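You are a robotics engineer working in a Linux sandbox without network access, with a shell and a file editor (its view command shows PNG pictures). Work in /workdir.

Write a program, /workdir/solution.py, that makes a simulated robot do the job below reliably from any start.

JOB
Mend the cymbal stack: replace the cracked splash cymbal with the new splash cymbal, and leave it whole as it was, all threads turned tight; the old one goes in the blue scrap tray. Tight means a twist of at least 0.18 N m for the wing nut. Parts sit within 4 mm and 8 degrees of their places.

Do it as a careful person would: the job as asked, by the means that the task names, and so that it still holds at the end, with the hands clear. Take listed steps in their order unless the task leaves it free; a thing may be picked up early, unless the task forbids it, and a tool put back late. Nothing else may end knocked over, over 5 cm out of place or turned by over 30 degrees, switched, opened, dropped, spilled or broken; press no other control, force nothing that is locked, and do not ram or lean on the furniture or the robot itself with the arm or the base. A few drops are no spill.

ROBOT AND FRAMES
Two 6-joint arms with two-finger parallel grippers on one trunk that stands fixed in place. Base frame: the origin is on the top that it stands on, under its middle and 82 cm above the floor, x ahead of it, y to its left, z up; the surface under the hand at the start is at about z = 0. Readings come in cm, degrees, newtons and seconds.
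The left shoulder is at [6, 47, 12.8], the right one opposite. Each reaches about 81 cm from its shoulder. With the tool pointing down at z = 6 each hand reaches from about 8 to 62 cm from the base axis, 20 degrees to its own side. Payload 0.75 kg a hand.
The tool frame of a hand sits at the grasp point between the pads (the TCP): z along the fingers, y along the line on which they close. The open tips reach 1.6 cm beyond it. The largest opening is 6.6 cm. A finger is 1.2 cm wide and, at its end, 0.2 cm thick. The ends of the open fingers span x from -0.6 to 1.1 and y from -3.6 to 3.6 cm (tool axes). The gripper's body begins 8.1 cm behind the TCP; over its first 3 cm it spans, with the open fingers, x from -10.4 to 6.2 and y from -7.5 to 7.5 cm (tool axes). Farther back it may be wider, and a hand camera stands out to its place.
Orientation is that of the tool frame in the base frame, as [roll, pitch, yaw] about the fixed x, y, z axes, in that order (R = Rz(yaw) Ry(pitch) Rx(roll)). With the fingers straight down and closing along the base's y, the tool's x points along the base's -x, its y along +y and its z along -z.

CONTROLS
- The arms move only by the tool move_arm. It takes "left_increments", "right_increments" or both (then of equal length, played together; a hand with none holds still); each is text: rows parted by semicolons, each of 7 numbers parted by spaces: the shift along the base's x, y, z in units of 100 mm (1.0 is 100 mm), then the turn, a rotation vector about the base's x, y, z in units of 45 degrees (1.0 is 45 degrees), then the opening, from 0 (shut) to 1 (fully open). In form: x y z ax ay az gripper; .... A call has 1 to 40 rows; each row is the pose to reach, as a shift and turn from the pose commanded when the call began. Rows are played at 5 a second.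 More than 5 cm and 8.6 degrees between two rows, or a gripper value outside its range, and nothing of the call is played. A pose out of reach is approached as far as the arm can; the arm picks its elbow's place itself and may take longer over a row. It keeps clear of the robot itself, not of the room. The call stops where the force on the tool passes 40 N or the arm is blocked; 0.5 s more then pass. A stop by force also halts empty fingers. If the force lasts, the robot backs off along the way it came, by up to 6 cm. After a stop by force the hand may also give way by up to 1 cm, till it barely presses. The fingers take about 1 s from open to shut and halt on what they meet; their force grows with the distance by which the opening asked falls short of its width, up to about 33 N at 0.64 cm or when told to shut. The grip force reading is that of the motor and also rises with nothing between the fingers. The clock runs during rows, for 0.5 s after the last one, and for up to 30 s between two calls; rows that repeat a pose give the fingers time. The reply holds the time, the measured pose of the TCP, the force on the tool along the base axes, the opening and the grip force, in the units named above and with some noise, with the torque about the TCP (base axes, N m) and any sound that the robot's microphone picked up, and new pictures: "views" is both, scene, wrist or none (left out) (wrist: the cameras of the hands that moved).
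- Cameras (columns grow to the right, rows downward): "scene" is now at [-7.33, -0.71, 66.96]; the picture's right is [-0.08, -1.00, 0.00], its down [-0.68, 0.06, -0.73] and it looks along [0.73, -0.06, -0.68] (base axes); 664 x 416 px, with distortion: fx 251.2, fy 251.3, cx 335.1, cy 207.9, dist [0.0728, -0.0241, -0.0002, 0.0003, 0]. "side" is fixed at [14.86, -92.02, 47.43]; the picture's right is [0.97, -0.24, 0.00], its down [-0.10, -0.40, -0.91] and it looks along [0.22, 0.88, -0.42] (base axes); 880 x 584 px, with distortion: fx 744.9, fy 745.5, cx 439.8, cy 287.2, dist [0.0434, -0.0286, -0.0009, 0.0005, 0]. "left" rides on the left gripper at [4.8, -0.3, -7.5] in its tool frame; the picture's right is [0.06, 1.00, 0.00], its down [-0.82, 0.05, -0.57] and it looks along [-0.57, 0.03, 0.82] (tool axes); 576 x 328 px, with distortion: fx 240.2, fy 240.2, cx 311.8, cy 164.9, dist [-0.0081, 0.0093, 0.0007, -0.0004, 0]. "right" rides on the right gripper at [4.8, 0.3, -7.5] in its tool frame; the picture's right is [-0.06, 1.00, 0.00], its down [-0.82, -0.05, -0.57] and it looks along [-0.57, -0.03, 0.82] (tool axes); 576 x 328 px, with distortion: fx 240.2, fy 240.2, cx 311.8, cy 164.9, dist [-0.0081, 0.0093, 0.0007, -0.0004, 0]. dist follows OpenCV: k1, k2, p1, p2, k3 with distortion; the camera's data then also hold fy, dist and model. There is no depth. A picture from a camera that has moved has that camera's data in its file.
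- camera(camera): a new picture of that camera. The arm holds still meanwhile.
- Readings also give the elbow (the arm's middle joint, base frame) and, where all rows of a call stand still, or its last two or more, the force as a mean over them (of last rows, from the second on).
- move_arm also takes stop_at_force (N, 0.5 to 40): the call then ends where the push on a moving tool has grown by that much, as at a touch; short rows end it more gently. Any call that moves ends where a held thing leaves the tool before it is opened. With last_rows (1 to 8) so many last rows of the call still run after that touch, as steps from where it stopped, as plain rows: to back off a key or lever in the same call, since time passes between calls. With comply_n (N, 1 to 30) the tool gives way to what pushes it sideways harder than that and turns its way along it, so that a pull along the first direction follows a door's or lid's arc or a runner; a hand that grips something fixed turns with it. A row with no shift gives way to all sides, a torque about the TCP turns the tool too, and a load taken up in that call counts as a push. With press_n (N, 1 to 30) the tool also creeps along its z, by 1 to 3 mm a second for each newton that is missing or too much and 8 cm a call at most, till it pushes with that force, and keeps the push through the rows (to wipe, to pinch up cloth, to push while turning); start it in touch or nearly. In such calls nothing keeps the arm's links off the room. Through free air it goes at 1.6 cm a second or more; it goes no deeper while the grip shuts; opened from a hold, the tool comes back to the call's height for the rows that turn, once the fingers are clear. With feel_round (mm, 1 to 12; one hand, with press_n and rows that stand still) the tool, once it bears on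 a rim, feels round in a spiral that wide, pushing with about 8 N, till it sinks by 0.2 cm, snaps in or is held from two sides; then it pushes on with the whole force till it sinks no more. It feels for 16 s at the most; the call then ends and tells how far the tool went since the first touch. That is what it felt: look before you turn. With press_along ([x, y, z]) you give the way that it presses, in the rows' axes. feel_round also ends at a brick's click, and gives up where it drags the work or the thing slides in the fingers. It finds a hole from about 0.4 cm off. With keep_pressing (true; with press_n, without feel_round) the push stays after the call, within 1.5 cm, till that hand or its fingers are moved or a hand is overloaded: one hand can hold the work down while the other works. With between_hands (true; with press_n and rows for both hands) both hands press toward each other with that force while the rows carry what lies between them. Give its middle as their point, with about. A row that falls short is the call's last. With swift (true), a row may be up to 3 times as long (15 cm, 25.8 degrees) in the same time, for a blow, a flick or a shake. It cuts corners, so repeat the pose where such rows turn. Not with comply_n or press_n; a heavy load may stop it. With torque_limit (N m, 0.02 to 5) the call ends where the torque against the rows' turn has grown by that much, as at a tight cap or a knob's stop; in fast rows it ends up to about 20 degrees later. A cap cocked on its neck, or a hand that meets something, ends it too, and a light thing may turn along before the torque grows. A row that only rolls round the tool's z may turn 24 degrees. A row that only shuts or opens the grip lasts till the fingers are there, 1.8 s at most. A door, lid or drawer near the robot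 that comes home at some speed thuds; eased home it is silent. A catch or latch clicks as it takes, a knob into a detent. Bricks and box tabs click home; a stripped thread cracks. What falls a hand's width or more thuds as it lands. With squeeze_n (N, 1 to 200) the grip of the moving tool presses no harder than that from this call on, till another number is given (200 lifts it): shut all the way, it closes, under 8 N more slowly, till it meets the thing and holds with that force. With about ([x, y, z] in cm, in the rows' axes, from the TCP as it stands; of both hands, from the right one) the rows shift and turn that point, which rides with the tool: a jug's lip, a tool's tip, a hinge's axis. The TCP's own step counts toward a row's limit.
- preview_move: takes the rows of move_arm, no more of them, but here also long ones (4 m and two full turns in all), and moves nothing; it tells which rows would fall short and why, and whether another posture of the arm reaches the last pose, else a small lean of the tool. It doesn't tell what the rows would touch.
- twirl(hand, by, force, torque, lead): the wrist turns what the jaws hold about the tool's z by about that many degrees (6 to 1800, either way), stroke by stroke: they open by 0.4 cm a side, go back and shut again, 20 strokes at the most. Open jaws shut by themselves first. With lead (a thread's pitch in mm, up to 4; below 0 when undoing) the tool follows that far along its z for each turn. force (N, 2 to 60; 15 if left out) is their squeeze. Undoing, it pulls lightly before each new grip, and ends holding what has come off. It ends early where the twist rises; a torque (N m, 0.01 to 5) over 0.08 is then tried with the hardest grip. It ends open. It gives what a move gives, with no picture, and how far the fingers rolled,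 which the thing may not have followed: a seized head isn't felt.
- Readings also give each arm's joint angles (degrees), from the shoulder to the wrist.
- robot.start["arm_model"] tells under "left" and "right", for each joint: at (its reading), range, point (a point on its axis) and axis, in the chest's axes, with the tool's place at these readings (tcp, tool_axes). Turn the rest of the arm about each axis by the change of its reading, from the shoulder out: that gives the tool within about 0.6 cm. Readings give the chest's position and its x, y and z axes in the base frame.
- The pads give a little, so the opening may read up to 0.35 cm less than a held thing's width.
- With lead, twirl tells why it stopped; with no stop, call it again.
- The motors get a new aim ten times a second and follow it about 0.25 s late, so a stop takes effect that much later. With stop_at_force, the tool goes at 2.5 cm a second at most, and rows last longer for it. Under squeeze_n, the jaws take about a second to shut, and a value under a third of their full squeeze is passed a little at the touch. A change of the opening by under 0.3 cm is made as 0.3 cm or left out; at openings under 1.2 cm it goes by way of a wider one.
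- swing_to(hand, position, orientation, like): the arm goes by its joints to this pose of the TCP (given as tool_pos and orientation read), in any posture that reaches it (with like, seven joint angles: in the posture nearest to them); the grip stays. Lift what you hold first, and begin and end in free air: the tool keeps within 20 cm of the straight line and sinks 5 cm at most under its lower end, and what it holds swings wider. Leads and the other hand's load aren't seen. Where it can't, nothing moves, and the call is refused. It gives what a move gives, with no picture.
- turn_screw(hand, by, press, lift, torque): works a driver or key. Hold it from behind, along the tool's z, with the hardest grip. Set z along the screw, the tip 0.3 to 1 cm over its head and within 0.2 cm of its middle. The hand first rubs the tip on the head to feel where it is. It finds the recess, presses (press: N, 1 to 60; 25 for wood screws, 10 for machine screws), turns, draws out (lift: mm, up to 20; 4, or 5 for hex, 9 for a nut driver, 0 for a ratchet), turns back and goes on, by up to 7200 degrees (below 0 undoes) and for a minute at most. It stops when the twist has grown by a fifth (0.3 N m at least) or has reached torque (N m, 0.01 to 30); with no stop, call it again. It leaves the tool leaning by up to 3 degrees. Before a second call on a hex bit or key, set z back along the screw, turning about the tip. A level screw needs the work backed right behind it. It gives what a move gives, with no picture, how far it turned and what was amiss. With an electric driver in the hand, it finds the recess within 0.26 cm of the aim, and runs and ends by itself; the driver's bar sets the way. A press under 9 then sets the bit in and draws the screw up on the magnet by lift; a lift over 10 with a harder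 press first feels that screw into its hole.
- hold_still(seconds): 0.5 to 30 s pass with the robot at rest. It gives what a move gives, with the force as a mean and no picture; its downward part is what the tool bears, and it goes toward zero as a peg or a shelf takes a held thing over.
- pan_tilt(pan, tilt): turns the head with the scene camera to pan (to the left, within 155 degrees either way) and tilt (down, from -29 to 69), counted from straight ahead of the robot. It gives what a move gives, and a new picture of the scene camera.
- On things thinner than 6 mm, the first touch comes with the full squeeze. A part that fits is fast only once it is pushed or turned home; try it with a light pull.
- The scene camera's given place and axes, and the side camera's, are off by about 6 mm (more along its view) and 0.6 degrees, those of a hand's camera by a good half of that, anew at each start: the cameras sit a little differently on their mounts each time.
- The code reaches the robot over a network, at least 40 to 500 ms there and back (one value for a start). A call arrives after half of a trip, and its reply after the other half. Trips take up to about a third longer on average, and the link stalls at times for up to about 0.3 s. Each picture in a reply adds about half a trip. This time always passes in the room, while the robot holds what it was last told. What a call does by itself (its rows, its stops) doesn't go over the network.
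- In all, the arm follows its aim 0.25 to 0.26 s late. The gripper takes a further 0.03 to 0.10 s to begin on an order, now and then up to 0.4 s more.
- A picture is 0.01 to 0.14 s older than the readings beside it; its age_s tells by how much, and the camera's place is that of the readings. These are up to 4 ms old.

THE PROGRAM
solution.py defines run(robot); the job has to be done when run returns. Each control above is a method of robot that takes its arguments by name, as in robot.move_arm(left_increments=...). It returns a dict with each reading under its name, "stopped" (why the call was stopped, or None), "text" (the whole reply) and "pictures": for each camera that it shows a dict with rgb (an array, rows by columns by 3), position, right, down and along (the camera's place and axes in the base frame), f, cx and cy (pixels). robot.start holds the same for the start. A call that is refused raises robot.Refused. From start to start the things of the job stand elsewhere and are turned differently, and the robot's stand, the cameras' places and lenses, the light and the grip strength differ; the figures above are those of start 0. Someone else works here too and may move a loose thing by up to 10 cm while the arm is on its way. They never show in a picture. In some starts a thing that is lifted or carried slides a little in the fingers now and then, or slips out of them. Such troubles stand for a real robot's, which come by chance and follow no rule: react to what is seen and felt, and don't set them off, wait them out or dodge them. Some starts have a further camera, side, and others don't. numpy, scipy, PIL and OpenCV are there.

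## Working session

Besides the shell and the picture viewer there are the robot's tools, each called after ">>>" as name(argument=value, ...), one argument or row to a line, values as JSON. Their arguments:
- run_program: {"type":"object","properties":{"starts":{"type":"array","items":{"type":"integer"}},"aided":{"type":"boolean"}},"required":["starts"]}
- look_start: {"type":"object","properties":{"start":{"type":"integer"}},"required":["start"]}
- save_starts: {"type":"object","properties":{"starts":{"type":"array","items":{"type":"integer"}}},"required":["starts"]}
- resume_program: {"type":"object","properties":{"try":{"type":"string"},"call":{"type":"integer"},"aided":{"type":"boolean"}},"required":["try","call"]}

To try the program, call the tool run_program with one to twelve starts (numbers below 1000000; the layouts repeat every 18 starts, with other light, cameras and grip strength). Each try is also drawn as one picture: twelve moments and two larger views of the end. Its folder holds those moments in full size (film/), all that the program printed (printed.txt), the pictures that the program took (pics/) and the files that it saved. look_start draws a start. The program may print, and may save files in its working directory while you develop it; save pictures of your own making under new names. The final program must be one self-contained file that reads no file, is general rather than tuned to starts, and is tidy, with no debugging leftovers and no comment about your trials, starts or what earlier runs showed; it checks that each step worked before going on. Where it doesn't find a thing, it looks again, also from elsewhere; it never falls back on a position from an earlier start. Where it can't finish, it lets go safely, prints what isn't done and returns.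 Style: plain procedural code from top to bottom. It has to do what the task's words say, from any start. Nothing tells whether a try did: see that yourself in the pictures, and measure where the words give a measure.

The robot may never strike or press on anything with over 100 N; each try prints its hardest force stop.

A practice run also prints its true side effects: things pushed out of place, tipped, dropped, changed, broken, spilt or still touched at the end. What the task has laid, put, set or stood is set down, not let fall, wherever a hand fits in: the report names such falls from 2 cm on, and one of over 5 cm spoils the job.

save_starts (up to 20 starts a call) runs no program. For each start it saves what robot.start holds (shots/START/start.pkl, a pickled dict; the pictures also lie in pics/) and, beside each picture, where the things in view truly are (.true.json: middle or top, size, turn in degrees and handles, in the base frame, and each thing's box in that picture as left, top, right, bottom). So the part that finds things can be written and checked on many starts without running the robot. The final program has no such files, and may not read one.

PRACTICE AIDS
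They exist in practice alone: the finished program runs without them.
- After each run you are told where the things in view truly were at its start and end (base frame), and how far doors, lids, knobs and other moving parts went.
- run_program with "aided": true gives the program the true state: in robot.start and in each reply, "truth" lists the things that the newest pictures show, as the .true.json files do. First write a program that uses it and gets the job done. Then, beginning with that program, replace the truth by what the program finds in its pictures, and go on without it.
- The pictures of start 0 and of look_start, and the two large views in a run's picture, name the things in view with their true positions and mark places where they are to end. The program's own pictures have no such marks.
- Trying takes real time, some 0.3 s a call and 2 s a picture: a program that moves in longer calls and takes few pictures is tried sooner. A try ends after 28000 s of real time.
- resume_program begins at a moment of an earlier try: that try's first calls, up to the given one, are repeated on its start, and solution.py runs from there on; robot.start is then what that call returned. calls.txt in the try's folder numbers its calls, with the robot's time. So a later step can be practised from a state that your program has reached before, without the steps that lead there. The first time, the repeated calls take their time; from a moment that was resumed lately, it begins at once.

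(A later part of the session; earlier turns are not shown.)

```bash
cd /workdir && cat src/g_handle.py
```

```text
# ------------------------------------------------------------------------ taking and setting down

def plan_of(poses, room=9.0, **details):
    return SimpleNamespace(poses=poses, room=room, **details)


def best_plan(cell, arm, plans, enough=2.5):
    """The first of these plans whose tool poses all leave enough room, else the roomiest."""
    best = plan_of([], 0.6)
    for plan in plans:
        path = []
        for pose in plan.poses:
            angles = angles_for(arm, pose) if plan.room > best.room else None
            if angles is None or (path and np.abs(angles - path[-1]).max() > 60):
                break
            plan.room = min(plan.room, clearance(cell, arm, angles, fingers=False))
            path.append(angles)
        if len(path) == len(plan.poses) and plan.room > best.room:
            best = plan
        if best.room >= enough:
            break
    trace("plan", arm.name, {k: v for k, v in vars(best).items() if np.isscalar(v)})  #dev
    if not best.poses:
        raise Missed(f"the {arm.name} arm has no room for the next move")
    return best


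def azimuths(arm, place, step=15, first=0):
    """All headings of the hand, from the one straight out from the shoulder."""
    outward = azimuth_of(place - arm.points[0]) + first
    return [outward + turn for turn in sorted(range(-180, 180, step), key=abs)]


def backed(pose, distance):
    return pose @ pose_of((0, 0, -distance))


def held_at(part, place, azimuth, tilt=0.0):
    """The tool pose that holds the part's entry at this place, its far side tilted down."""
    x, z = part.in_hand[0, :3], part.in_hand[2, :3]
    ahead = z if abs(z[2]) < 0.95 else -x
    axes = rotation(heading(azimuth + 90) * tilt) @ rotation(UP * (azimuth - azimuth_of(ahead)))
    return pose_of(place - axes[:, 2] * part.entry, axes) @ inverse(part.in_hand)


def take_hold(cell, arm, part, in_hand, widths):
    """Shuts the fingers, and checks by their opening that the part is between them."""
    opening = arm.opening
    set_fingers(cell, arm, 0.0, rows=4, squeeze_n=200 if part.is_cymbal else part.squeeze)
    trace("shut", part.name, arm.width, cell.reply[arm.name + "_gripper_force"])  #dev
    if not widths[0] < arm.width < widths[1]:
        set_fingers(cell, arm, opening)
        return False
    arm.held, part.pose, part.in_hand, part.gripped_width = part, None, in_hand, arm.width
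    return True


def finger_room(cell, part, poses, opening):
    points = np.vstack([carry(pose, finger_points(6.6 * opening, side)) for pose in poses for side in (1, -1)])
    if (points[:, 2] - floor_under(cell, points)).min() < 0.15:
        return 0.0
    return 9.0 if on_rod(cell, part) and not part.is_cymbal else 3 * things_gap(cell, points, but=part)


def small_grips(cell, arm, part):
    """Ways to grip the felt by its side, or the nut by its wings' ends or by one wing's faces."""
    place = part.pose[:3, 3]
    if part is cell.felt:
        spins = [azimuth - azimuth_of(part.pose[:3, 0]) for azimuth in azimuths(arm, place, 20)]
        ways = [(spin, (0, 0, 1.5), 0, pitch, 0.9, (2.3, 3.6)) for pitch in (60, 75, 45, 90) for spin in spins]
    else:
        pitches = (90, 75, 60, 48)
        ways = [(spin, (0, 0, 1.8), 0, pitch, 0.5, (4.8, 5.5)) for pitch in pitches for spin in (0, 180)]
        ways += [(spin, (0, -2.0, 1.9), 90, pitch, 0.8, (0.25, 0.7)) for pitch in pitches for spin in (0, 180)]
    for margin, roll, (spin, middle, azimuth, pitch, back, widths) in product((1.6, 0.8), (0, 180), ways):
        pose = part.pose @ turning(UP * spin) @ backed(pose_of(middle, tool_axes(azimuth, pitch, roll)), back)
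        away = shifted(pose, UP * (ROD_TOP + 2.5 - place[2])) if on_rod(cell, part) else backed(shifted(pose, UP), 5)
        opening = min(1.0, (widths[1] + margin) / 6.6)
        room = min(2 * margin, finger_room(cell, part, [pose, backed(pose, 2), backed(pose, 4)], opening))
        yield plan_of([backed(pose, 5), pose, away], room, spin=spin, pitch=pitch, opening=opening, widths=widths)


def pick_small(cell, arm, part):
    plan = best_plan(cell, arm, small_grips(cell, arm, part))
    expected = part.pose
    travel(cell, arm, plan.poses[0], plan.opening)
    if not see_again(cell, look(cell, arm.name), part):
        part.pose = None
        raise Missed(f"the {part.name} is not where it was")
    if np.linalg.norm(part.pose[:3, 3] - expected[:3, 3]) > 0.8:
        raise Missed(f"the {part.name} has moved")
    hover, grip, away = (part.pose @ inverse(expected) @ pose for pose in plan.poses)
    from_rod = on_rod(cell, part)
    glide(cell, arm, backed(grip, 2.5), grip, step=0.6)
    settle(cell, arm, grip, (0.12, 0.12, 0.2))
    set_fingers(cell, arm, min(plan.opening, (plan.widths[1] + 0.4) / 6.6))
    in_hand = inverse(true_tool(arm)) @ part.pose @ turning(UP * plan.spin)
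    if not take_hold(cell, arm, part, shifted(in_hand, [0, -in_hand[1, 3], 0]), plan.widths):
        glide(cell, arm, hover)
        raise Missed(f"the fingers missed the {part.name}")
    tool = true_tool(arm)
    if from_rod:
        glide(cell, arm, shifted(tool, UP * (away[2, 3] - tool[2, 3])), step=0.3)
    else:
        glide(cell, arm, shifted(tool, UP), away, step=0.5)
    see_held(cell, arm)


def park(cell, arm):
    """Stands the nut or the felt on the mat in front of the stack."""
    part = arm.held
    spots = [(-13, 1), (-13, -7), (-13, 6)] if part is cell.felt else [(-13, -7), (-13, 6.5), (-13, 1)]
    plans = []
    for spot in spots:
        place = on_board(cell, *spot, MAT_TOP)[:3, 3]
        room = things_gap(cell, part.hull + place)
        for azimuth in azimuths(arm, place):
            pose = held_at(part, place, azimuth)
            plans.append(plan_of([shifted(pose, UP * 4), pose, backed(pose, 5)], place=place, azimuth=azimuth,
                                 room=min(2 * room, finger_room(cell, part, [shifted(pose, UP * 0.3)], 1.0))))
    plan = best_plan(cell, arm, plans)
    travel(cell, arm, plan.poses[0])
    see_held(cell, arm)
    pose = held_at(part, plan.place, plan.azimuth)
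    glide(cell, arm, shifted(pose, UP * 0.5))
    settle(cell, arm, shifted(pose, UP * 0.5), (0.3, 0.3, 0.2))
    glide(cell, arm, shifted(pose, -UP * 0.15), step=0.2)
    release_small(cell, arm, MAT_TOP)


def release_small(cell, arm, height):
    part, tool = arm.held, true_tool(arm)
    pose = tool @ part.in_hand
    let_go(arm, pose_of([*pose[:2, 3], height], rotation(UP * azimuth_of(pose[:3, 0]))))
    set_fingers(cell, arm, 1.0)
    glide(cell, arm, backed(tool, 5), step=0.7)
    if not see_again(cell, look(cell, arm.name), part):
        part.pose = None
        raise Missed(f"the {part.name} did not stay where it was set")
    if abs(part.pose[2, 3] - height) < 0.5:
        part.pose[2, 3] = height


# A cymbal is pinched by its rim, one finger under it. It is tipped for this, so that the hand
# stays above the table.

TIP = 20.0
PINCH_WIDTHS = (0.07, 0.45)


def pinch_on(part, azimuth, roll):
    """The tool's pose in the frame of a cymbal that it pinches."""
    axes = tool_axes(azimuth, -part.slope, roll)
    return pose_of(-part.radius * heading(azimuth) + axes[:, 2] * 0.6, axes)


def lower_tip_at(tip, azimuth, pitch, roll):
    """The pose of the open hand whose lower fingertip is at this place."""
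    axes = tool_axes(azimuth, pitch, roll)
    return pose_of(tip - axes @ [0, -3.3 * np.sign(axes[2, 1]), 1.6], axes)


def scoop_poses(part, pose, azimuth, pitch, roll):
    """The open hand's way to having its lower fingertip under the rim of a resting cymbal."""
    ahead = unit(heading(azimuth) - pose[:3, 2] * (heading(azimuth) @ pose[:3, 2]))
    tip = pose[:3, 3] + ahead * (2.0 - part.radius) - UP * (0.45 + 2.0 * np.tan(np.radians(pitch)))
    under = lower_tip_at(tip, azimuth, pitch, roll)
    return [shifted(under, UP * 4 - 3 * heading(azimuth)), shifted(under, -3 * heading(azimuth)), under]


def cymbal_grips(cell, arm, part, first):
    entry = carry(part.pose, UP * part.entry)
    lift = ROD_TOP + 3 - entry[2] if on_rod(cell, part) else 7
    for azimuth, pitch, roll in product(first, (18, 26), (90, -90)):
        tipping = turning(heading(azimuth + 90) * TIP, entry + 1.5 * heading(azimuth))
        pinch = tipping @ pose_of(entry - UP * part.entry) @ pinch_on(part, azimuth, roll)
        poses = scoop_poses(part, part.pose, azimuth, pitch, roll) + [pinch, shifted(pinch, UP * lift)]
        yield plan_of(poses, azimuth=azimuth, pitch=pitch, roll=roll)


def pick_cymbal(cell, arm, part):
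    headings = [-arm.side * (90 + turn) for turn in sorted(range(-60, 61, 10), key=abs)]
    plan = best_plan(cell, arm, cymbal_grips(cell, arm, part, headings))
    travel(cell, arm, plan.poses[0], 1.0)
    if not see_again(cell, look(cell, arm.name), part, 0.2, 3.0) and not see_again(cell, look(cell, "scene"), part, 0.2, 3.0):
        part.pose = None
        raise Missed(f"the {part.name} is not where it was")
    plan = next(other for other in cymbal_grips(cell, arm, part, [plan.azimuth])
                if (other.pitch, other.roll) == (plan.pitch, plan.roll))
    hover, before, under, pinch, lifted = plan.poses
    glide(cell, arm, before)
    settle(cell, arm, before, (0.2, 0.2, 0.15))
    glide(cell, arm, under, step=0.5)
    glide(cell, arm, pinch, opening=0.4, step=0.4)
    if not take_hold(cell, arm, part, inverse(pinch_on(part, plan.azimuth, plan.roll)), PINCH_WIDTHS):
        glide(cell, arm, under, before, hover, opening=1.0, step=0.5)
        raise Missed(f"the fingers missed the {part.name}")
    part.roll = plan.roll
    glide(cell, arm, lifted, step=0.3)


def thread_onto_rod(cell, arm, over_rod):
    """Lowers the held part's hole over the rod's end, feeling round for it if it catches there."""
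    part = arm.held
    glide(cell, arm, over_rod(ROD_TOP + 1.3), step=0.6)
    see_held(cell, arm)
    glide(cell, arm, over_rod(ROD_TOP + 0.4), step=0.25)
    settle(cell, arm, over_rod(ROD_TOP + 0.4), (0.07, 0.07, 0.25), carry(part.in_hand, UP * part.entry))
    in_hand, pressing = part.in_hand, over_rod(ROD_TOP - 1.0)
    glide(cell, arm, pressing, step=0.2)
    for radius in (0.25, 0.4, 0.55, None):
        see_held(cell, arm)
        trace("entry", entry_of(cell, part), arm.force)  #dev
        if entry_of(cell, part)[2] < ROD_TOP - 0.5:
            return np.linalg.norm(entry_of(cell, part)[:2]) < 0.6
        if radius:
            glide(cell, arm, *(shifted(pressing, radius * heading(turn)) for turn in range(0, 400, 45)), pressing, step=0.2)
    part.in_hand = in_hand
    return False


def put_on_rod(cell, arm, height):
    """Slides the held part down the rod until it rests at this height, and lets go of it."""
    part = arm.held
    tilt, seat = TIP if part.is_cymbal else 0.0, on_board(cell, 0, 0, height)
    lowest = height + part.entry + (0.4 if part.is_cymbal else -0.1)

    def over_rod(level, azimuth):
        return held_at(part, on_board(cell, 0, 0, level)[:3, 3], azimuth, tilt)

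    def leaving(azimuth):
        if part.is_cymbal:
            return scoop_poses(part, seat, azimuth, 14, part.roll)[::-1]
        return [backed(over_rod(lowest, azimuth), 5)]

    plan = best_plan(cell, arm, (plan_of([over_rod(ROD_TOP + 3, azimuth), over_rod(lowest, azimuth)] + leaving(azimuth),
                                         azimuth=azimuth) for azimuth in azimuths(arm, seat[:3, 3], 10)))
    travel(cell, arm, plan.poses[0])
    if not thread_onto_rod(cell, arm, lambda level: over_rod(level, plan.azimuth)):
        glide(cell, arm, over_rod(ROD_TOP + 3, plan.azimuth), step=0.4)
        raise Missed(f"the {part.name} did not go over the rod")
    glide(cell, arm, over_rod(lowest, plan.azimuth), step=0.25)
    trace("lowest", entry_of(cell, part), arm.force)  #dev
    if part.is_cymbal:
        let_go(arm, seat)
        set_fingers(cell, arm, 0.5)
        under, before, hover = leaving(plan.azimuth)
        glide(cell, arm, under, opening=1.0, step=0.3)
        glide(cell, arm, before, hover, step=0.6)
        if not see_again(cell, look(cell, arm.name), part, 0.2, 4.0) and not see_again(cell, look(cell, "scene"), part, 0.2, 4.0):
            part.pose = None
    else:
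        release_small(cell, arm, height)
    if not on_rod(cell, part):
        raise Missed(f"the {part.name} is not on the rod")


def nudge_level(cell, arm, part):
    """A cymbal lies askew while its hole hangs on the rod's sleeve: a push at its low side frees it."""
    stand_by(cell, other_arm(cell, arm))
    for attempt in range(5):
        lean = part.pose[:3, 2]
        if angle_between(lean, UP) < 2.5:
            return
        low = unit(lean * [1, 1, 0])
        rim = on_board(cell, 0, 0, part.pose[2, 3] - part.radius * (lean @ low))[:3, 3] + low * part.radius
        plans = []
        for pitch, azimuth in product((70, 55, 85), azimuths(arm, rim)):
            axes = tool_axes(azimuth, pitch, 0)
            fingers = np.vstack([finger_points(0, 1), finger_points(0, -1)]) @ axes.T
            fingers -= UP * (fingers[:, 2].min() + 0.7)
            pose = pose_of(rim + fingers[0] - axes @ FINGER[0] - low * (fingers[fingers[:, 2] < 0.4] @ low).min(), axes)
            poses = [shifted(pose, low + UP * 4), shifted(pose, low), shifted(pose, -low * (0.55 + 0.15 * attempt))]
            plans.append(plan_of(poses, finger_room(cell, part, poses, 0.0)))
        above, beside, pushing = best_plan(cell, arm, plans).poses
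        travel(cell, arm, above, 0.0)
        glide(cell, arm, beside, step=0.6)
        settle(cell, arm, beside, (0.2, 0.2, 0.15), UP * 1.6)
        glide(cell, arm, pushing, step=0.15)
        trace("push", carry(inverse(cell.board), carry(true_tool(arm), UP * 1.6)), carry(inverse(cell.board), carry(pushing, UP * 1.6)))  #dev
        glide(cell, arm, beside, above, step=0.5)
        stand_by(cell, arm)
        if not see_again(cell, look(cell, "scene"), part, 0.2, 3.0, [on_board(cell, 0, 0, part.seat), part.pose]):
            break
    raise Missed(f"the {part.name} does not lie level")


def stand_by(cell, arm):
    """Takes the hand, with what it holds, out of the other hand's way."""
    x, y, z = true_tool(arm)[:3, 3]
    if y * arm.side > 30 and z > 24 and (arm.held or arm.opening == 1):
        return None
    if not arm.held:
        return travel(cell, arm, rest_pose(arm), 1.0)
    places = [np.array([x, y * arm.side, z]) for z in (24, 28) for y in (32, 26) for x in (30, 34)]
    plans = (plan_of([held_at(arm.held, place, azimuth, 35)]) for place in places for azimuth in azimuths(arm, place)[:3])
    return travel(cell, arm, best_plan(cell, arm, plans, 3).poses[0])


def hand_over(cell, giver):
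    """Passes the cymbal to the other hand, which pinches the opposite side of its rim."""
    part, taker = giver.held, other_arm(cell, giver)
    stand_by(cell, taker)
    plans = []
    for x, z, turn in product((30, 34, 38), (24, 28), (80, 70, 60)):
        place, azimuth = np.array([x, 0, z]), turn * giver.side
        pinch = pose_of(place - UP * part.entry) @ pinch_on(part, azimuth, 90)
        if all(angles is not None and clearance(cell, taker, angles, fingers=False) > 2.5
               for angles in (angles_for(taker, pinch), angles_for(taker, backed(pinch, 6)))):
            plans.append(plan_of([held_at(part, place, -azimuth)], azimuth=azimuth))
    plan = best_plan(cell, giver, plans)
    travel(cell, giver, plan.poses[0])
    see_held(cell, giver)
    pose = pose_now(cell, part)
    grip = pinch_on(part, plan.azimuth, 90)
    pinch = pose_of(pose[:3, 3], axes_from(pose[:3, 2], heading(0))) @ grip
    travel(cell, taker, backed(pinch, 6), 1.0)
    glide(cell, taker, pinch)
    settle(cell, taker, pinch, (0.2, 0.2, 0.15))
    if giver.held is not part or not take_hold(cell, taker, part, inverse(grip), PINCH_WIDTHS):
        glide(cell, taker, backed(pinch, 6))
        raise Missed(f"the {taker.name} hand did not get hold of the {part.name}")
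    giver.held, part.roll = None, 90
    set_fingers(cell, giver, 1.0)
    glide(cell, giver, backed(true_tool(giver), 6))


def laying_plans(part, ground, headings):
    """The far rim is set on the ground and the near rim is let down on the lower finger.

    That finger then stands up and leaves toward a corner, where the rim cannot follow it.
    """
    for azimuth in headings:
        ahead, aside = heading(azimuth), heading(azimuth + 90)
        far = ground[:3, 3] + ahead * (part.radius + 0.5)
        near = far - ahead * 2 * part.radius
        down = held_at(part, far, azimuth, 21)
        rim = carry(down @ part.in_hand, part.hull[:18])
        lowest = rim[rim[:, 2].argmin()]
        down = shifted(down, far - lowest + aside * (aside @ (lowest - rim.mean(axis=0))))
        corners = carry(ground, 0.92 * part.radius * np.array(list(product((-1, 1), (-1, 1), [0]))))
        corner = corners[(corners @ ahead).argmin()]
        tips = [(near + ahead * 2.7 + UP * 0.41 * part.radius, 24), (near + ahead * 1.8 + UP * 2.0, 45),
                (near + ahead + UP * 1.2, 62), (corner + UP * 1.1, 70), (corner + UP * 7, 70)]
        yield plan_of([shifted(down, UP * 6), shifted(down, UP * 0.7), down]
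                      + [lower_tip_at(tip, azimuth, pitch, part.roll) for tip, pitch in tips],
                      azimuth=azimuth, ground=ground)


def lay_flat(cell, arm, plan):
    glide(cell, arm, plan.poses[1])
    settle(cell, arm, plan.poses[1], (0.2, 0.2, 0.2))
    glide(cell, arm, plan.poses[2], step=0.2)
    let_go(arm, plan.ground)
    set_fingers(cell, arm, 0.4)
    for pose in plan.poses[3:]:
        glide(cell, arm, pose, opening=1.0, step=0.5)
    stand_by(cell, arm)


def lay_in_tray(cell, arm):
    part = arm.held

    def plans(*headings):
        return laying_plans(part, cell.tray @ pose_of(UP * TRAY_FLOOR), headings)

    see_held(cell, arm)
    see_tray(cell)
    plan = best_plan(cell, arm, plans(110, 100, 120, 90, 130, 80, 70, 60))
    travel(cell, arm, plan.poses[0])
    see_held(cell, arm)
    moved = see_tray(cell)
    if moved is None or moved > 1.5:
        stand_by(cell, arm)
        raise Missed("the scrap tray is not where it was")
    lay_flat(cell, arm, next(plans(plan.azimuth)))
    if not see_again(cell, look(cell, "scene"), part, 1.0, 2.0) or not in_tray(cell, part):
        raise Missed(f"the {part.name} does not lie flat in the tray")


def lay_aside(cell, arm):
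    """Lays the held cymbal on the table beside the board."""
    headings = [-arm.side * turn for turn in range(-60, 121, 30)]
    grounds = [on_board(cell, x, y * arm.side, 0) for y in (50, 55) for x in (5, 10, 0, 15)]
    plan = best_plan(cell, arm, (plan for ground in grounds for plan in laying_plans(arm.held, ground, headings)))
    travel(cell, arm, plan.poses[0])
    lay_flat(cell, arm, plan)


def back_off(cell, arm):
    """After a mishap: lets go of anything on the rod, and draws the hand back from the work."""
    part = arm.held
    if part and not round_rod(cell, part):
        return
    if part:
        play(cell, arm, line_of(arm, [shifted(true_tool(arm), UP * min(0, part.seat + part.entry + 0.5 - entry_of(cell, part)[2]))], 0.3))
        let_go(arm, None)
    if clearance(cell, arm, arm.angles) < 2.5:
        set_fingers(cell, arm, 1.0)
        for distance in (6, 4, 2):
            angles = angles_for(arm, backed(true_tool(arm), distance))
            if angles is not None and clearance(cell, arm, angles, fingers=False) > 0.3:
                return glide(cell, arm, true_tool(arm, angles), step=0.6)
```

```bash
cd /workdir && cat src/h_nut.py src/z_run.py xt.py devtrace.py build.py tr
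```

```text
# ------------------------------------------------------------------------------- turning the nut

def nut_arm(cell):
    return min(cell.arms.values(), key=lambda arm: np.linalg.norm(cell.board[:3, 3] - arm.points[0]))


def wing_grip(cell, arm, direction):
    """The upright pose on the wings' ends that leaves the last joint most travel in this direction."""
    azimuth = azimuth_of(cell.nut.pose[:3, 0])
    place = on_board(cell, 0, 0, cell.nut.pose[2, 3] + 2.2)[:3, 3]
    for pose in (pose_of(place, tool_axes(azimuth + turn, 90, 0)) for turn in (0, 180)):
        angles = angles_for(arm, pose)
        if angles is not None and -115 <= twist_of(arm, angles) * direction < 70:
            return pose
    raise Unfinished("the wing nut is out of reach")


def see_nut_on_rod(cell, arm):
    """Brings the open hand over the nut and measures how high it is and how its wings stand."""
    nut = cell.nut
    travel(cell, arm, backed(wing_grip(cell, arm, 1), 5), 1.0)
    height = nut.pose[2, 3]
    if not see_again(cell, look(cell, arm.name), nut, 0.1, 1.0, [nut.pose] + poses_on_rod(cell, nut)):
        nut.pose = None
    if not on_rod(cell, nut):
        raise Missed("the wing nut is not seen on the rod")
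    if abs(nut.pose[2, 3] - height) < 0.5:
        nut.pose[2, 3] = height


def grip_wings(cell, arm, direction):
    pose = wing_grip(cell, arm, direction)
    roll(cell, arm, twist_of(arm, angles_for(arm, pose)) - twist_of(arm), 20)
    if np.linalg.norm(true_tool(arm)[:3, 3] - pose[:3, 3]) > 0.6:
        glide(cell, arm, pose, step=0.6)
    settle(cell, arm, pose, (0.1, 0.1, 0.25))
    set_fingers(cell, arm, 0.0, squeeze_n=cell.nut.squeeze)
    if not 4.8 < arm.width < 5.5:
        leave_nut(cell, arm)
        raise Missed("the fingers missed the nut's wings")


def turn_nut(cell, arm, angle, step=15.0, **options):
    """Turns the gripped nut, clockwise from above, and keeps track of its pose."""
    before = twist_of(arm)
    stopped = roll(cell, arm, angle, step, **options)
    turned = twist_of(arm) - before
    height = cell.nut.pose[2, 3] - THREAD_PITCH * turned / 360
    cell.nut.pose = pose_of(on_board(cell, 0, 0, height)[:3, 3], rotation(UP * azimuth_of(true_tool(arm)[:3, 0])))
    trace("turn", turned, height, carry(inverse(cell.board), true_tool(arm)[:3, 3]), arm.width, cell.reply[arm.name + "_ft_torque"], stopped)  #dev
    return stopped


def leave_nut(cell, arm):
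    set_fingers(cell, arm, 1.0)
    glide(cell, arm, shifted(true_tool(arm), UP * 5), step=0.7)


def nut_is_free(cell, arm):
    """Pulls lightly at the gripped nut and lowers it again."""
    tool, command = true_tool(arm), arm.command
    glide(cell, arm, shifted(tool, UP * 0.7), step=0.2)
    rise = true_tool(arm)[2, 3] - tool[2, 3]
    trace("pull", rise)  #dev
    send_rows(cell, arm, in_rows(arm, arm.command, command, 0.25) + [command], 0.0)
    return rise > 0.45


def unscrew_nut(cell, arm):
    see_nut_on_rod(cell, arm)
    for stroke in range(40):
        grip_wings(cell, arm, -1)
        if cell.tight:
            cell.tight = False
            turn_pressing(cell, arm, -20)
        turn_nut(cell, arm, -90 - twist_of(arm))
        if cell.nut.pose[2, 3] > NUT_SEAT + THREAD_LENGTH - 0.1 and nut_is_free(cell, arm):
            cell.nut.pose[2, 3] = NUT_SEAT + THREAD_LENGTH
            return leave_nut(cell, arm)
        set_fingers(cell, arm, 1.0)
    leave_nut(cell, arm)
    raise Missed("the wing nut does not come loose")


def twist_until_firm(cell, arm, most, step):
    """Turns the gripped nut on, by at most this angle, until it resists. Returns the twist then.

    The hand draws the nut up meanwhile: its weight on the felts would hide the nut's resistance.
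    """
    glide(cell, arm, shifted(true_tool(arm), UP * 0.6), step=0.3)
    end, twist = twist_of(arm) + most, 0.0
    while twist < FIRM + 0.08 and twist_of(arm) < end:
        turn_nut(cell, arm, step if twist < 0.12 else min(step, 3), 4)
        twist = cell.reply[arm.name + "_ft_torque"][2]
        if twist > FIRM:
            end = min(end, twist_of(arm) + 5)
    return twist


def turn_pressing(cell, arm, angle):
    glide(cell, arm, shifted(true_tool(arm), -UP * 0.8), step=0.3)
    turn_nut(cell, arm, angle, 3, torque_limit=0.45)


def tighten_nut(cell, arm):
    """Spins the nut down until it resists, presses it home, and tests that it stands firm."""
    stand_by(cell, other_arm(cell, arm))
    see_nut_on_rod(cell, arm)
    near, seated = False, False
    while not seated and cell.nut.pose[2, 3] > NUT_SEAT - 0.4:
        grip_wings(cell, arm, 1)
        if near or cell.nut.pose[2, 3] < NUT_SEAT + 0.12:
            seated = twist_until_firm(cell, arm, 85 - twist_of(arm), 12) > FIRM
        else:
            near = bool(turn_nut(cell, arm, 90 - twist_of(arm), torque_limit=0.2))
        set_fingers(cell, arm, 1.0)
    where(cell, "seated")  #dev
    if seated:
        grip_wings(cell, arm, 1)
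        turn_pressing(cell, arm, 40)
        cell.tight = twist_until_firm(cell, arm, 4, 1.5) > FIRM
    leave_nut(cell, arm)
    where(cell, "left")  #dev
    if not cell.tight:
        raise Missed("the wing nut does not get tight")


# --------------------------------------------------------------------------------------- the job

def set_up(cell):
    """Raises the hands out of the head's view, finds the board and learns the arms' errors."""
    if resumed(cell): return  #dev
    cell.arms = {name: set_up_arm(cell.robot.start, name) for name in HANDS}
    set_up_parts(cell)
    take_readings(cell, cell.robot.start)
    for arm in cell.arms.values():
        get_in_step(cell, arm)
        play(cell, arm, in_rows(arm, arm.angles, angles_for(arm, rest_pose(arm))))
    find_board(cell)
    trace("board", cell.board[:3, 3], azimuth_of(cell.board[:3, 0]), cell.head_error[:3, 3], rotation_vector(cell.head_error))  #dev
    for arm in cell.arms.values():
        learn_arm(cell, arm)
        trace("errors", arm.errors)  #dev
        stand_by(cell, arm)


def hand_for(cell, part):
    if part.is_cymbal:
        return cell.arms["right" if part is cell.cracked else "left"]
    return other_arm(cell, nut_arm(cell)) if nut_arm(cell).held else nut_arm(cell)


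def take(cell, part):
    """Sees to it that a hand holds the part, with the other hand out of its way."""
    arm = holder_of(cell, part) or hand_for(cell, part)
    if arm.held not in (None, part):
        hand_over(cell, arm)
    stand_by(cell, other_arm(cell, arm))
    if not arm.held:
        if part is cell.nut and on_rod(cell, part):
            unscrew_nut(cell, arm)
        (pick_cymbal if part.is_cymbal else pick_small)(cell, arm, part)
    return arm


def stack_of(cell):
    return sorted((part for part in cell.parts if on_rod(cell, part)), key=lambda part: part.seat)


def things_left(cell):
    """What the job still lacks, as far as the places of the parts are known."""
    left = [f"the {part.name} is not on the rod" for part in cell.order if not on_rod(cell, part)]
    left += [f"the {part.name} lies askew" for part in stack_of(cell) if part.is_cymbal and lean_of(part) > 5]
    left += ["the cracked splash is not in the scrap tray"] * (not in_tray(cell, cell.cracked))
    return left + ["the wing nut is not tight"] * (not cell.tight)


def inspect(cell):
    """With both hands clear, looks once more at the cymbals and the tray. Tells whether all is well."""
    for arm in cell.arms.values():
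        stand_by(cell, arm)
    see_tray(cell)
    view = look(cell, "scene")
    for part in (cell.bell, cell.new, cell.cracked):
        if not see_again(cell, view, part, 0.3 if on_rod(cell, part) else 1.0):
            part.pose = None
    return not things_left(cell)


def next_step(cell):
    """Does the next thing that the places of the parts call for. Tells whether the job is done."""
    lost = [part for part in cell.parts if pose_now(cell, part) is None]
    stack = stack_of(cell)
    sound = stack == cell.order[:len(stack)] and not any(part.is_cymbal and lean_of(part) > 5 for part in stack[:-1])
    due = cell.order[len(stack)] if sound and len(stack) < 4 and in_tray(cell, cell.cracked) else None
    spare = [arm for arm in cell.arms.values() if arm.held in (cell.nut, cell.felt) and arm.held is not due]
    trace("STEP", [part.name for part in stack], "lost", [part.name for part in lost], "held", [arm.held and arm.held.name for arm in cell.arms.values()])  #dev
    checkpoint(cell, "step")  #dev
    if lost:
        find_part(cell, lost[0])
    elif spare:
        park(cell, spare[0])
    elif not sound:
        take(cell, stack[-1])
    elif not in_tray(cell, cell.cracked):
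        lay_in_tray(cell, take(cell, cell.cracked))
    elif stack and stack[-1].is_cymbal and lean_of(stack[-1]) > 2.5:
        nudge_level(cell, hand_for(cell, cell.felt), stack[-1])
    elif due:
        put_on_rod(cell, take(cell, due), due.seat + THREAD_LENGTH * (due is cell.nut))
    elif not cell.tight:
        tighten_nut(cell, nut_arm(cell))
    else:
        return inspect(cell)
    return False


def attempt(cell, action, *arguments):
    """Does the action and returns what it returns, or reports what went wrong with it."""
    try:
        return action(cell, *arguments)
    except (Missed, cell.robot.Refused) as trouble:
        print(f"Setback: {trouble}.")
        trace("MISSED", trouble)  #dev
        cell.setbacks += 1
        return None


def mend(cell):
    for step in range(80):
        setbacks = cell.setbacks
        if attempt(cell, next_step):
            return
        if cell.setbacks > 15:
            break
        if cell.setbacks > setbacks:
            for arm in cell.arms.values():
                attempt(cell, back_off, arm)
    raise Unfinished("too many steps went wrong")


def put_everything_down(cell):
    for arm, again in product(cell.arms.values(), range(3)):
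        attempt(cell, back_off, arm)
        if arm.held:
            attempt(cell, lay_aside if arm.held.is_cymbal else park, arm)
        attempt(cell, stand_by, arm)


def run(robot):
    robot = Logged(robot)  #dev
    cell = SimpleNamespace(robot=robot, setbacks=0)
    try:
        set_up(cell)
    except (Unfinished, Missed, robot.Refused) as trouble:
        print(f"Nothing is done: {trouble}.")
        return
    try:
        mend(cell)
        print("Done: the new splash is on the stack, the wing nut is tight, the cracked splash is in the tray.")
    except Unfinished as trouble:
        put_everything_down(cell)
        print(f"Stopped, because {trouble}. Not done: {'; '.join(things_left(cell)) or 'the last check'}.")
def where(cell,tag):
    if not truth_of('wing nut'): return
    look(cell,nut_arm(cell).name); t=truth_of('wing nut'); b=truth_of('bell cymbal'); s=truth_of('cymbal stand')
    trace('WHERE',tag,t['yaw'],t['centre'],b['centre'],b['foot_top_z'],b['yaw'],s['centre'],s['yaw'])
import pickle, copy, numpy as np, cv2
np.set_printoptions(precision=2,suppress=True,linewidth=200)
__all__=['trace','Logged','truth_of','snap','dump']
STATE={'n':0,'f':None,'t':0,'truth':{},'k':0}
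def fmt(v):
    if isinstance(v,np.ndarray): return np.array2string(v.astype(float),precision=2,suppress_small=True,max_line_width=400).replace('\n','')
    if isinstance(v,(float,np.floating)): return f'{v:.2f}'
    return str(v)
def trace(*a,**k):
    if STATE['f'] is None: STATE['f']=open('trace.txt','w')
    print(STATE['n'],f"t{STATE['t']:.0f}",*[fmt(v) for v in a],*[f'{n}={fmt(v)}' for n,v in k.items()],file=STATE['f'],flush=True)
def truth_of(name): return STATE['truth'].get(name)
def dump(tag,obj):
    pickle.dump(obj,open(f"d_{STATE['n']:04d}_{tag}.pkl",'wb'))
def snap(tag,view,pixels=None):
    im=(np.clip(view.shade,0,1)[:,:,::-1]*255).astype(np.uint8); im=cv2.resize(im,None,fx=2,fy=2,interpolation=cv2.INTER_CUBIC)
    if pixels is not None:
        for u,v in np.reshape(pixels,(-1,2)):
            if abs(u)<3000 and abs(v)<3000: cv2.circle(im,(int(round(2*u+.5)),int(round(2*v+.5))),1,(255,0,255),-1)
    STATE['k']+=1; cv2.imwrite(f"s_{STATE['n']:04d}_{STATE['k']}_{tag}.jpg",im)
class Logged:
    def __init__(s,robot):
        s._r=robot; s.start=robot.start; s.Refused=robot.Refused
        s._f=open('log.pkl','wb'); s._dump('start',{},robot.start)
    def _dump(s,name,kw,r):
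        d={k:v for k,v in r.items() if k!='pictures'}
        d['pictures']={c:{a:b for a,b in p.items() if a!='rgb'} for c,p in r.get('pictures',{}).items()}
        STATE['t']=r.get('time_s',STATE['t'])
        if 'left_joint angles' in r: STATE['q']=(r['left_joint angles'],r['right_joint angles'])
        if r.get('pictures'):
            for t in r.get('truth') or []: STATE['truth'][t['name']]=t
        if r.get('stopped'): trace('STOPPED',name,r['stopped'])
        extra=[l for l in r['text'].splitlines() if not l.startswith(('left_','right_','chest','head','time_s','taken','left joints allow','right joints allow'))]
        if extra and not r.get('stopped'): trace('TEXT',name,' | '.join(extra)[:400])
        pickle.dump((STATE['n'],name,kw,d),s._f); s._f.flush()
    def __getattr__(s,name):
        def call(**kw):
            STATE['n']+=1
            r=getattr(s._r,name)(**kw); s._dump(name,kw,r); return r
        return call
__all__+=['checkpoint','restore']
def checkpoint(cell,tag):
    d={k:v for k,v in vars(cell).items() if k not in('robot','reply')}
    if tag=='step':
        return pickle.dump((STATE['n'],d,STATE['q'],STATE.get('S')),open(f"c_{STATE['n']}_{STATE['t']:.1f}.pkl",'wb'))
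    pickle.dump((STATE['n'],d),open(f"c_{tag}.pkl",'wb')); trace('CHECKPOINT',tag)
__all__+=['resumed']
def resumed(cell):
    import glob
    start=cell.robot.start
    if start['time_s']<1: return False
    found=[pickle.load(open(f,'rb')) for f in sorted(glob.glob("/workdir/runs/*/c_[0-9]*_*.pkl"))[::-1] if -.3<start['time_s']-float(f.split('_')[-1][:-4])<3]
    n,d,q,S=min(found,key=lambda c:round(sum(np.abs(c[1]['arms'][h].angles-np.array(a)[[0,1,3,4,5,6]]).sum() for h,a in zip(('left','right'),STATE['q']))))
    STATE['n']=n
    if S is not None: STATE['S']=S
    vars(cell).update(d); cell.reply=start
    vars(cell).setdefault('tight',False); vars(cell).setdefault('order',[cell.new,cell.felt,cell.bell,cell.nut])
    return True
def restore(robot,run,tag):
    from types import SimpleNamespace
    n,d=pickle.load(open(f"/workdir/runs/{run}/c_{tag}.pkl",'rb')); STATE['n']=n
    return SimpleNamespace(robot=Logged(robot),reply=robot.start,**d)
__all__+=['note']
NAMES={'wing nut':'wing nut','red felt':'thick felt','bell cymbal':'bell cymbal','cracked splash':'cracked splash cymbal','new splash':'new splash cymbal'}
def note(cell,tag,view,part,pose):
    t=STATE['truth'].get(NAMES[part.name]); st=STATE['truth'].get('cymbal stand')
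    if 'S' not in STATE and st: STATE['S']=np.array([*st['centre'][:2],0])
    if t and 'S' in STATE:
        true=np.array(t['centre'])-STATE['S']
        est=None if pose is None else pose[:3,3]+pose[:3,2]*(part.height/2+.02)-cell.board[:3,3]
        trace('NOTE',tag,part.name,'true',true,'tilt',t.get('tilt'),'yaw',t.get('yaw'),'err',None if est is None else est-true)
    v=dict(vars(view)); v['shade']=(v['shade']*255).round().astype(np.uint8); del v['light']
    STATE['k']+=1
    pickle.dump((v,part.name,pose,t,cell.board),open(f"n_{STATE['n']:04d}_{STATE['k']}_{tag}.pkl",'wb'))
"""build.py job.py [final]: joins src/a..y and the given run part into solution.py"""
import sys, glob, re
parts=[open(f).read() for f in sorted(glob.glob('/workdir/src/[a-y]_*.py'))]+[open(sys.argv[1]).read()]
text=''.join(parts)
if len(sys.argv)>2:
    text=''.join(l for l in text.splitlines(True) if not l.rstrip().endswith('#dev'))
else:
    text=text.replace('import numpy as np\n','import numpy as np\nimport sys; sys.path.insert(0,"/workdir")\nfrom devtrace import *\n',1)
open('/workdir/solution.py' if len(sys.argv)<4 else sys.argv[3],'w').write(text)
#!/bin/bash
# tr RUN [grep pattern]
f=$(ls -d /workdir/runs/$1*)/trace.txt
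grep -E "${2:-STEP|MISSED|LOST|STOP|TEXT|failed|no route}" $f | sed 's/np.float64//g; s/ cymbal//g; s/ splash//g; s/wing //g; s/red //g' | cut -c1-${3:-230}
```

>>> resume_program(
  try="037_start0",
  call=335,
  aided=true,
)

```text
start 0: the program ran to its end; ended at 1088 s after 160 calls; force stops 6, the hardest at 40 N; side effects: cy stand was pushed out of place; picture: runs/046_start0/film.png
truly, at the start (base frame, cm): new splash cymbal middle [39.3, 16.0, 5.4], turned -90.0 degrees; bell cymbal middle [38.3, -10.0, 10.0], turned -90.0 degrees; wing nut middle [38.3, -10.0, 12.4], turned -90.0 degrees; cracked splash cymbal middle [38.3, -10.0, 7.2], turned -90.0 degrees; scrap top [35.8, -35.0, 1.2], turned -90.0 degrees; blue scrap tray middle [35.8, -35.0, 2.2], turned -90.0 degrees; cymbal stand middle [38.3, -10.0, 6.9], turned -90.0 degrees; cymbal board middle [35.8, -10.5, 3.8], turned -90.0 degrees; cymbal leaflet middle [61.7, -15.8, 13.3], turned -88.0 degrees
truly, at the end (base frame, cm): new splash cymbal middle [34.4, -4.5, 7.2], turned -140.0 degrees; bell cymbal middle [34.3, -4.5, 10.0], turned 127.0 degrees; wing nut middle [34.4, -4.6, 12.3], turned -147.0 degrees; cracked splash cymbal middle [34.2, -35.6, 2.3], turned -126.0 degrees; scrap top [35.6, -35.0, 1.1], turned -90.0 degrees; blue scrap tray middle [35.6, -35.0, 2.1], turned -90.0 degrees; cymbal board middle [35.8, -10.5, 3.7], turned -90.0 degrees; cymbal stand middle [34.4, -4.6, 6.8], turned -170.0 degrees
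Setback: the wing nut does not get tight.
Setback: the wing nut is not seen on the rod.
Setback: the wing nut is not seen on the rod.
Setback: the right arm finds no clear way.
Setback: the wing nut slipped out of the fingers.
Setback: the right arm has no room for the next move.
Setback: the right arm has no room for the next move.
Setback: the right arm has no room for the next move.
Setback: the right arm has no room for the next move.
Setback: the right arm has no room for the next move.
Setback: the right arm has no room for the next move.
Setback: the right arm has no room for the next move.
Setback: the right arm has no room for the next move.
Setback: the right arm has no room for the next move.
Setback: the right arm has no room for the next move.
Setback: the right arm has no room for the next move.
Stopped, because too many steps went wrong. Not done: the wing nut is not on the rod; the wing nut is not tight.
```

```bash
cd /workdir && ./tr 046 "turn|WHERE|MISSED|STOP|STEP|TEXT|LOST" 250 | head -90
```

```text
335 t780 STEP ['new', 'felt', 'bell', 'nut'] lost [] held [None, None]
341 t801 turn 91.70 11.73 [-0.07  0.07 13.91] 5.07 [-0.06, 0.18, 0.06] None
347 t813 turn 180.40 11.66 [-0.06  0.05 13.85] 5.07 [-0.42, 0.27, 0.02] None
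352 t824 turn 179.90 11.60 [-0.08  0.07 13.79] 5.07 [-0.32, 0.22, 0.05] None
356 t833 turn 179.70 11.54 [-0.08  0.03 13.86] 5.07 [-0.5, 0.22, 0.03] None
360 t842 turn 179.80 11.48 [-0.08  0.06 13.89] 5.07 [-0.46, 0.35, 0.06] None
364 t851 turn 179.90 11.41 [-0.05  0.03 13.85] 5.07 [-0.48, 0.26, 0.09] None
370 t863 turn 180.30 11.35 [-0.03  0.01 13.68] 5.07 [-0.23, -0.03, 0.05] None
374 t872 turn 179.10 11.29 [-0.05  0.04 13.51] 5.07 [-0.18, -0.05, 0.05] None
379 t882 turn 180.20 11.23 [-0.08  0.06 13.46] 5.07 [-0.58, 0.45, 0.08] None
383 t891 turn 180.00 11.16 [-0.12  0.1  13.42] 5.07 [-0.37, 0.18, 0.03] None
387 t900 turn 180.10 11.10 [-0.08  0.05 13.44] 5.07 [-0.59, 0.48, 0.03] None
392 t909 turn 11.40 11.10 [ 0.04 -0.09 13.46] 5.07 [0.06, -0.27, 0.05] None
393 t910 turn 12.20 11.09 [ 0.01 -0.11 13.45] 5.07 [0.05, 0.13, 0.07] None
394 t912 turn 11.70 11.09 [-0.01 -0.12 13.44] 5.07 [0.14, -0.09, 0.05] None
395 t913 turn 12.10 11.08 [-0.04 -0.13 13.44] 5.07 [0.08, -0.08, 0.08] None
396 t914 turn 12.10 11.08 [-0.07 -0.1  13.46] 5.07 [0.12, -0.05, 0.06] None
397 t916 turn 12.00 11.08 [-0.09 -0.09 13.45] 5.07 [0.28, 0.14, 0.06] None
398 t917 turn 12.00 11.07 [-0.12 -0.07 13.44] 5.07 [0.14, 0.36, 0.03] None
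399 t919 turn 11.90 11.07 [-0.13 -0.04 13.46] 5.07 [0.16, 0.14, 0.05] None
400 t920 turn 12.10 11.06 [-0.15 -0.03 13.45] 5.07 [0.01, 0.37, 0.04] None
401 t922 turn 11.80 11.06 [-0.17  0.   13.45] 5.07 [-0.01, 0.35, 0.04] None
402 t923 turn 12.20 11.05 [-0.18  0.02 13.43] 5.07 [-0.12, 0.13, 0.06] None
403 t924 turn 11.90 11.05 [-0.19  0.06 13.42] 5.07 [-0.16, 0.18, 0.02] None
404 t926 turn 12.10 11.05 [-0.18  0.07 13.42] 5.07 [-0.22, 0.21, 0.07] None
405 t927 turn 12.10 11.04 [-0.17  0.11 13.43] 5.07 [-0.28, 0.24, 0.07] None
406 t929 turn 11.80 11.04 [-0.15  0.1  13.44] 5.07 [-0.25, 0.32, 0.06] None
413 t941 turn 11.50 11.03 [-0.07 -0.08 13.43] 5.11 [0.11, 0.02, 0.06] None
414 t942 turn 11.60 11.03 [ 0.02 -0.27 13.39] 5.07 [0.2, -0.21, 0.02] None
415 t944 turn 12.20 11.03 [ 0.04 -0.26 13.39] 5.07 [0.13, -0.14, 0.07] None
416 t945 turn 12.00 11.02 [ 0.05 -0.26 13.39] 5.07 [0.15, -0.01, 0.04] None
417 t947 turn 12.10 11.02 [ 0.04 -0.27 13.39] 5.07 [0.15, -0.09, 0.08] None
418 t948 turn 12.00 11.01 [ 0.05 -0.28 13.38] 5.07 [0.15, 0.27, 0.02] None
419 t950 turn 12.20 11.01 [ 0.07 -0.29 13.39] 5.07 [0.03, -0.1, 0.08] None
420 t951 turn 12.10 11.01 [ 0.07 -0.3  13.39] 5.07 [0.24, 0.24, 0.03] None
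421 t953 turn 11.60 11.00 [ 0.08 -0.29 13.39] 5.07 [0.07, -0.02, 0.06] None
422 t954 turn 12.60 11.00 [ 0.08 -0.31 13.39] 5.07 [0.11, 0.08, 0.03] None
423 t955 turn 11.40 10.99 [ 0.09 -0.31 13.39] 5.07 [0.19, -0.17, 0.07] None
424 t957 turn 12.40 10.99 [ 0.09 -0.31 13.41] 5.07 [0.22, 0.01, 0.04] None
425 t958 turn 11.90 10.98 [ 0.09 -0.31 13.41] 5.07 [0.49, -0.05, 0.03] None
426 t960 turn 11.80 10.98 [ 0.09 -0.32 13.41] 5.07 [0.17, -0.26, 0.09] None
427 t961 turn 12.10 10.98 [ 0.08 -0.33 13.41] 5.11 [-0.13, 0.17, 0.09] None
435 t974 turn 11.30 10.97 [-0.06 -0.45 13.21] 5.11 [0.25, -0.22, 0.09] None
436 t975 turn 12.30 10.97 [-0.   -0.56 13.21] 5.11 [-0.04, 0.1, 0.1] None
437 t977 turn 12.10 10.96 [ 0.09 -0.63 13.23] 5.11 [-0.14, 0.2, 0.05] None
438 t978 turn 11.90 10.96 [ 0.14 -0.63 13.21] 5.07 [-0.19, 0.3, 0.06] None
439 t980 turn 11.90 10.96 [ 0.2  -0.72 13.21] 5.07 [-0.1, 0.22, 0.05] None
440 t981 turn 8.80 10.95 [ 0.25 -0.69 13.32] 5.11 [-0.17, 0.14, 0.61] None
442 t982 WHERE seated 168.00 [38.5, -11.0, 12.3] [38.4, -11.1, 10.0] [9.0, 10.9] -164.00 [38.5, -11.0, 6.9] -101.00
447 t990 STOPPED move_arm stopped in row 4 (right hand): the held thing left the tool; the commanded pose is now the measuone
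447 t990 turn 9.50 10.95 [ 1.27 -0.55 13.09] 3.16 [-0.15, 0.28, -0.04] stopped in row 4 (right hand): the held thing left the tool; the commanded pose is now the measuone
449 t992 turn 1.00 10.95 [ 1.25 -0.62 13.16] 3.16 [0.2, -0.13, 0.0] None
450 t993 turn 1.80 10.95 [ 1.35 -0.73 13.15] 3.12 [-0.12, 0.26, -0.03] None
451 t994 turn 0.70 10.95 [ 1.37 -0.73 13.17] 3.12 [0.06, -0.15, 0.03] None
452 t995 turn 1.70 10.95 [ 1.37 -0.76 13.17] 3.12 [0.14, -0.15, 0.04] None
455 t1000 WHERE left 176.00 [38.5, -11.2, 12.3] [38.4, -11.2, 10.0] [9.0, 10.9] -165.00 [38.5, -11.2, 6.9] -102.00
455 t1000 MISSED the nut does not get tight
457 t1004 STEP ['new', 'felt', 'bell', 'nut'] lost [] held [None, None]
460 t1006 MISSED the nut is not seen on the rod
460 t1006 STEP ['new', 'felt', 'bell'] lost ['nut'] held [None, None]
464 t1016 STEP ['new', 'felt', 'bell', 'nut'] lost [] held [None, None]
466 t1024 MISSED the nut is not seen on the rod
466 t1024 STEP ['new', 'felt', 'bell'] lost [] held [None, None]
476 t1050 STOPPED move_arm stopped in row 8 (right hand): the force on the tool passed its limit at 40 N (the readings are from after the stop); the commanded pose is now the measuone
477 t1051 TEXT swing_to stops so far: 1, the hardest at 40 N
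478 t1053 STOPPED move_arm stopped in row 8 (right hand): the force on the tool passed its limit at 40 N (the readings are from after the stop); the commanded pose is now the measuone
479 t1054 TEXT swing_to stops so far: 2, the hardest at 40 N
480 t1056 STOPPED move_arm stopped in row 8 (right hand): the force on the tool passed its limit at 40 N (the readings are from after the stop); the commanded pose is now the measuone
480 t1056 MISSED the right arm finds no clear way
480 t1056 STEP ['new', 'felt', 'bell'] lost [] held [None, 'nut']
481 t1057 TEXT swing_to stops so far: 3, the hardest at 40 N
482 t1058 STOPPED move_arm stopped in row 6 (right hand): the force on the tool passed its limit at 40 N (the readings are from after the stop); the commanded pose is now the measuone
483 t1059 TEXT swing_to stops so far: 4, the hardest at 40 N
484 t1062 STOPPED move_arm stopped in row 8 (right hand): the force on the tool passed its limit at 40 N (the readings are from after the stop); the commanded pose is now the measuone
485 t1062 TEXT swing_to stops so far: 5, the hardest at 40 N
486 t1065 STOPPED move_arm stopped in row 8 (right hand): the force on the tool passed its limit at 40 N (the readings are from after the stop); the commanded pose is now the measuone
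486 t1065 LOST nut 0.00 [34.65 -2.3  13.91]
486 t1065 MISSED the nut slipped out of the fingers
486 t1065 STEP ['new', 'felt', 'bell'] lost ['nut'] held [None, None]
487 t1066 TEXT move_arm stops so far: 6, the hardest at 40 N
488 t1068 TEXT move_arm stops so far: 6, the hardest at 40 N
489 t1068 TEXT swing_to stops so far: 6, the hardest at 40 N
490 t1070 TEXT move_arm stops so far: 6, the hardest at 40 N
492 t1077 TEXT move_arm stops so far: 6, the hardest at 40 N
493 t1077 STEP ['new', 'felt', 'bell'] lost [] held [None, None]
493 t1077 MISSED the right arm has no room for the next move
493 t1077 STEP ['new', 'felt', 'bell'] lost [] held [None, None]
493 t1077 MISSED the right arm has no room for the next move
493 t1077 STEP ['new', 'felt', 'bell'] lost [] held [None, None]
493 t1077 MISSED the right arm has no room for the next move
```

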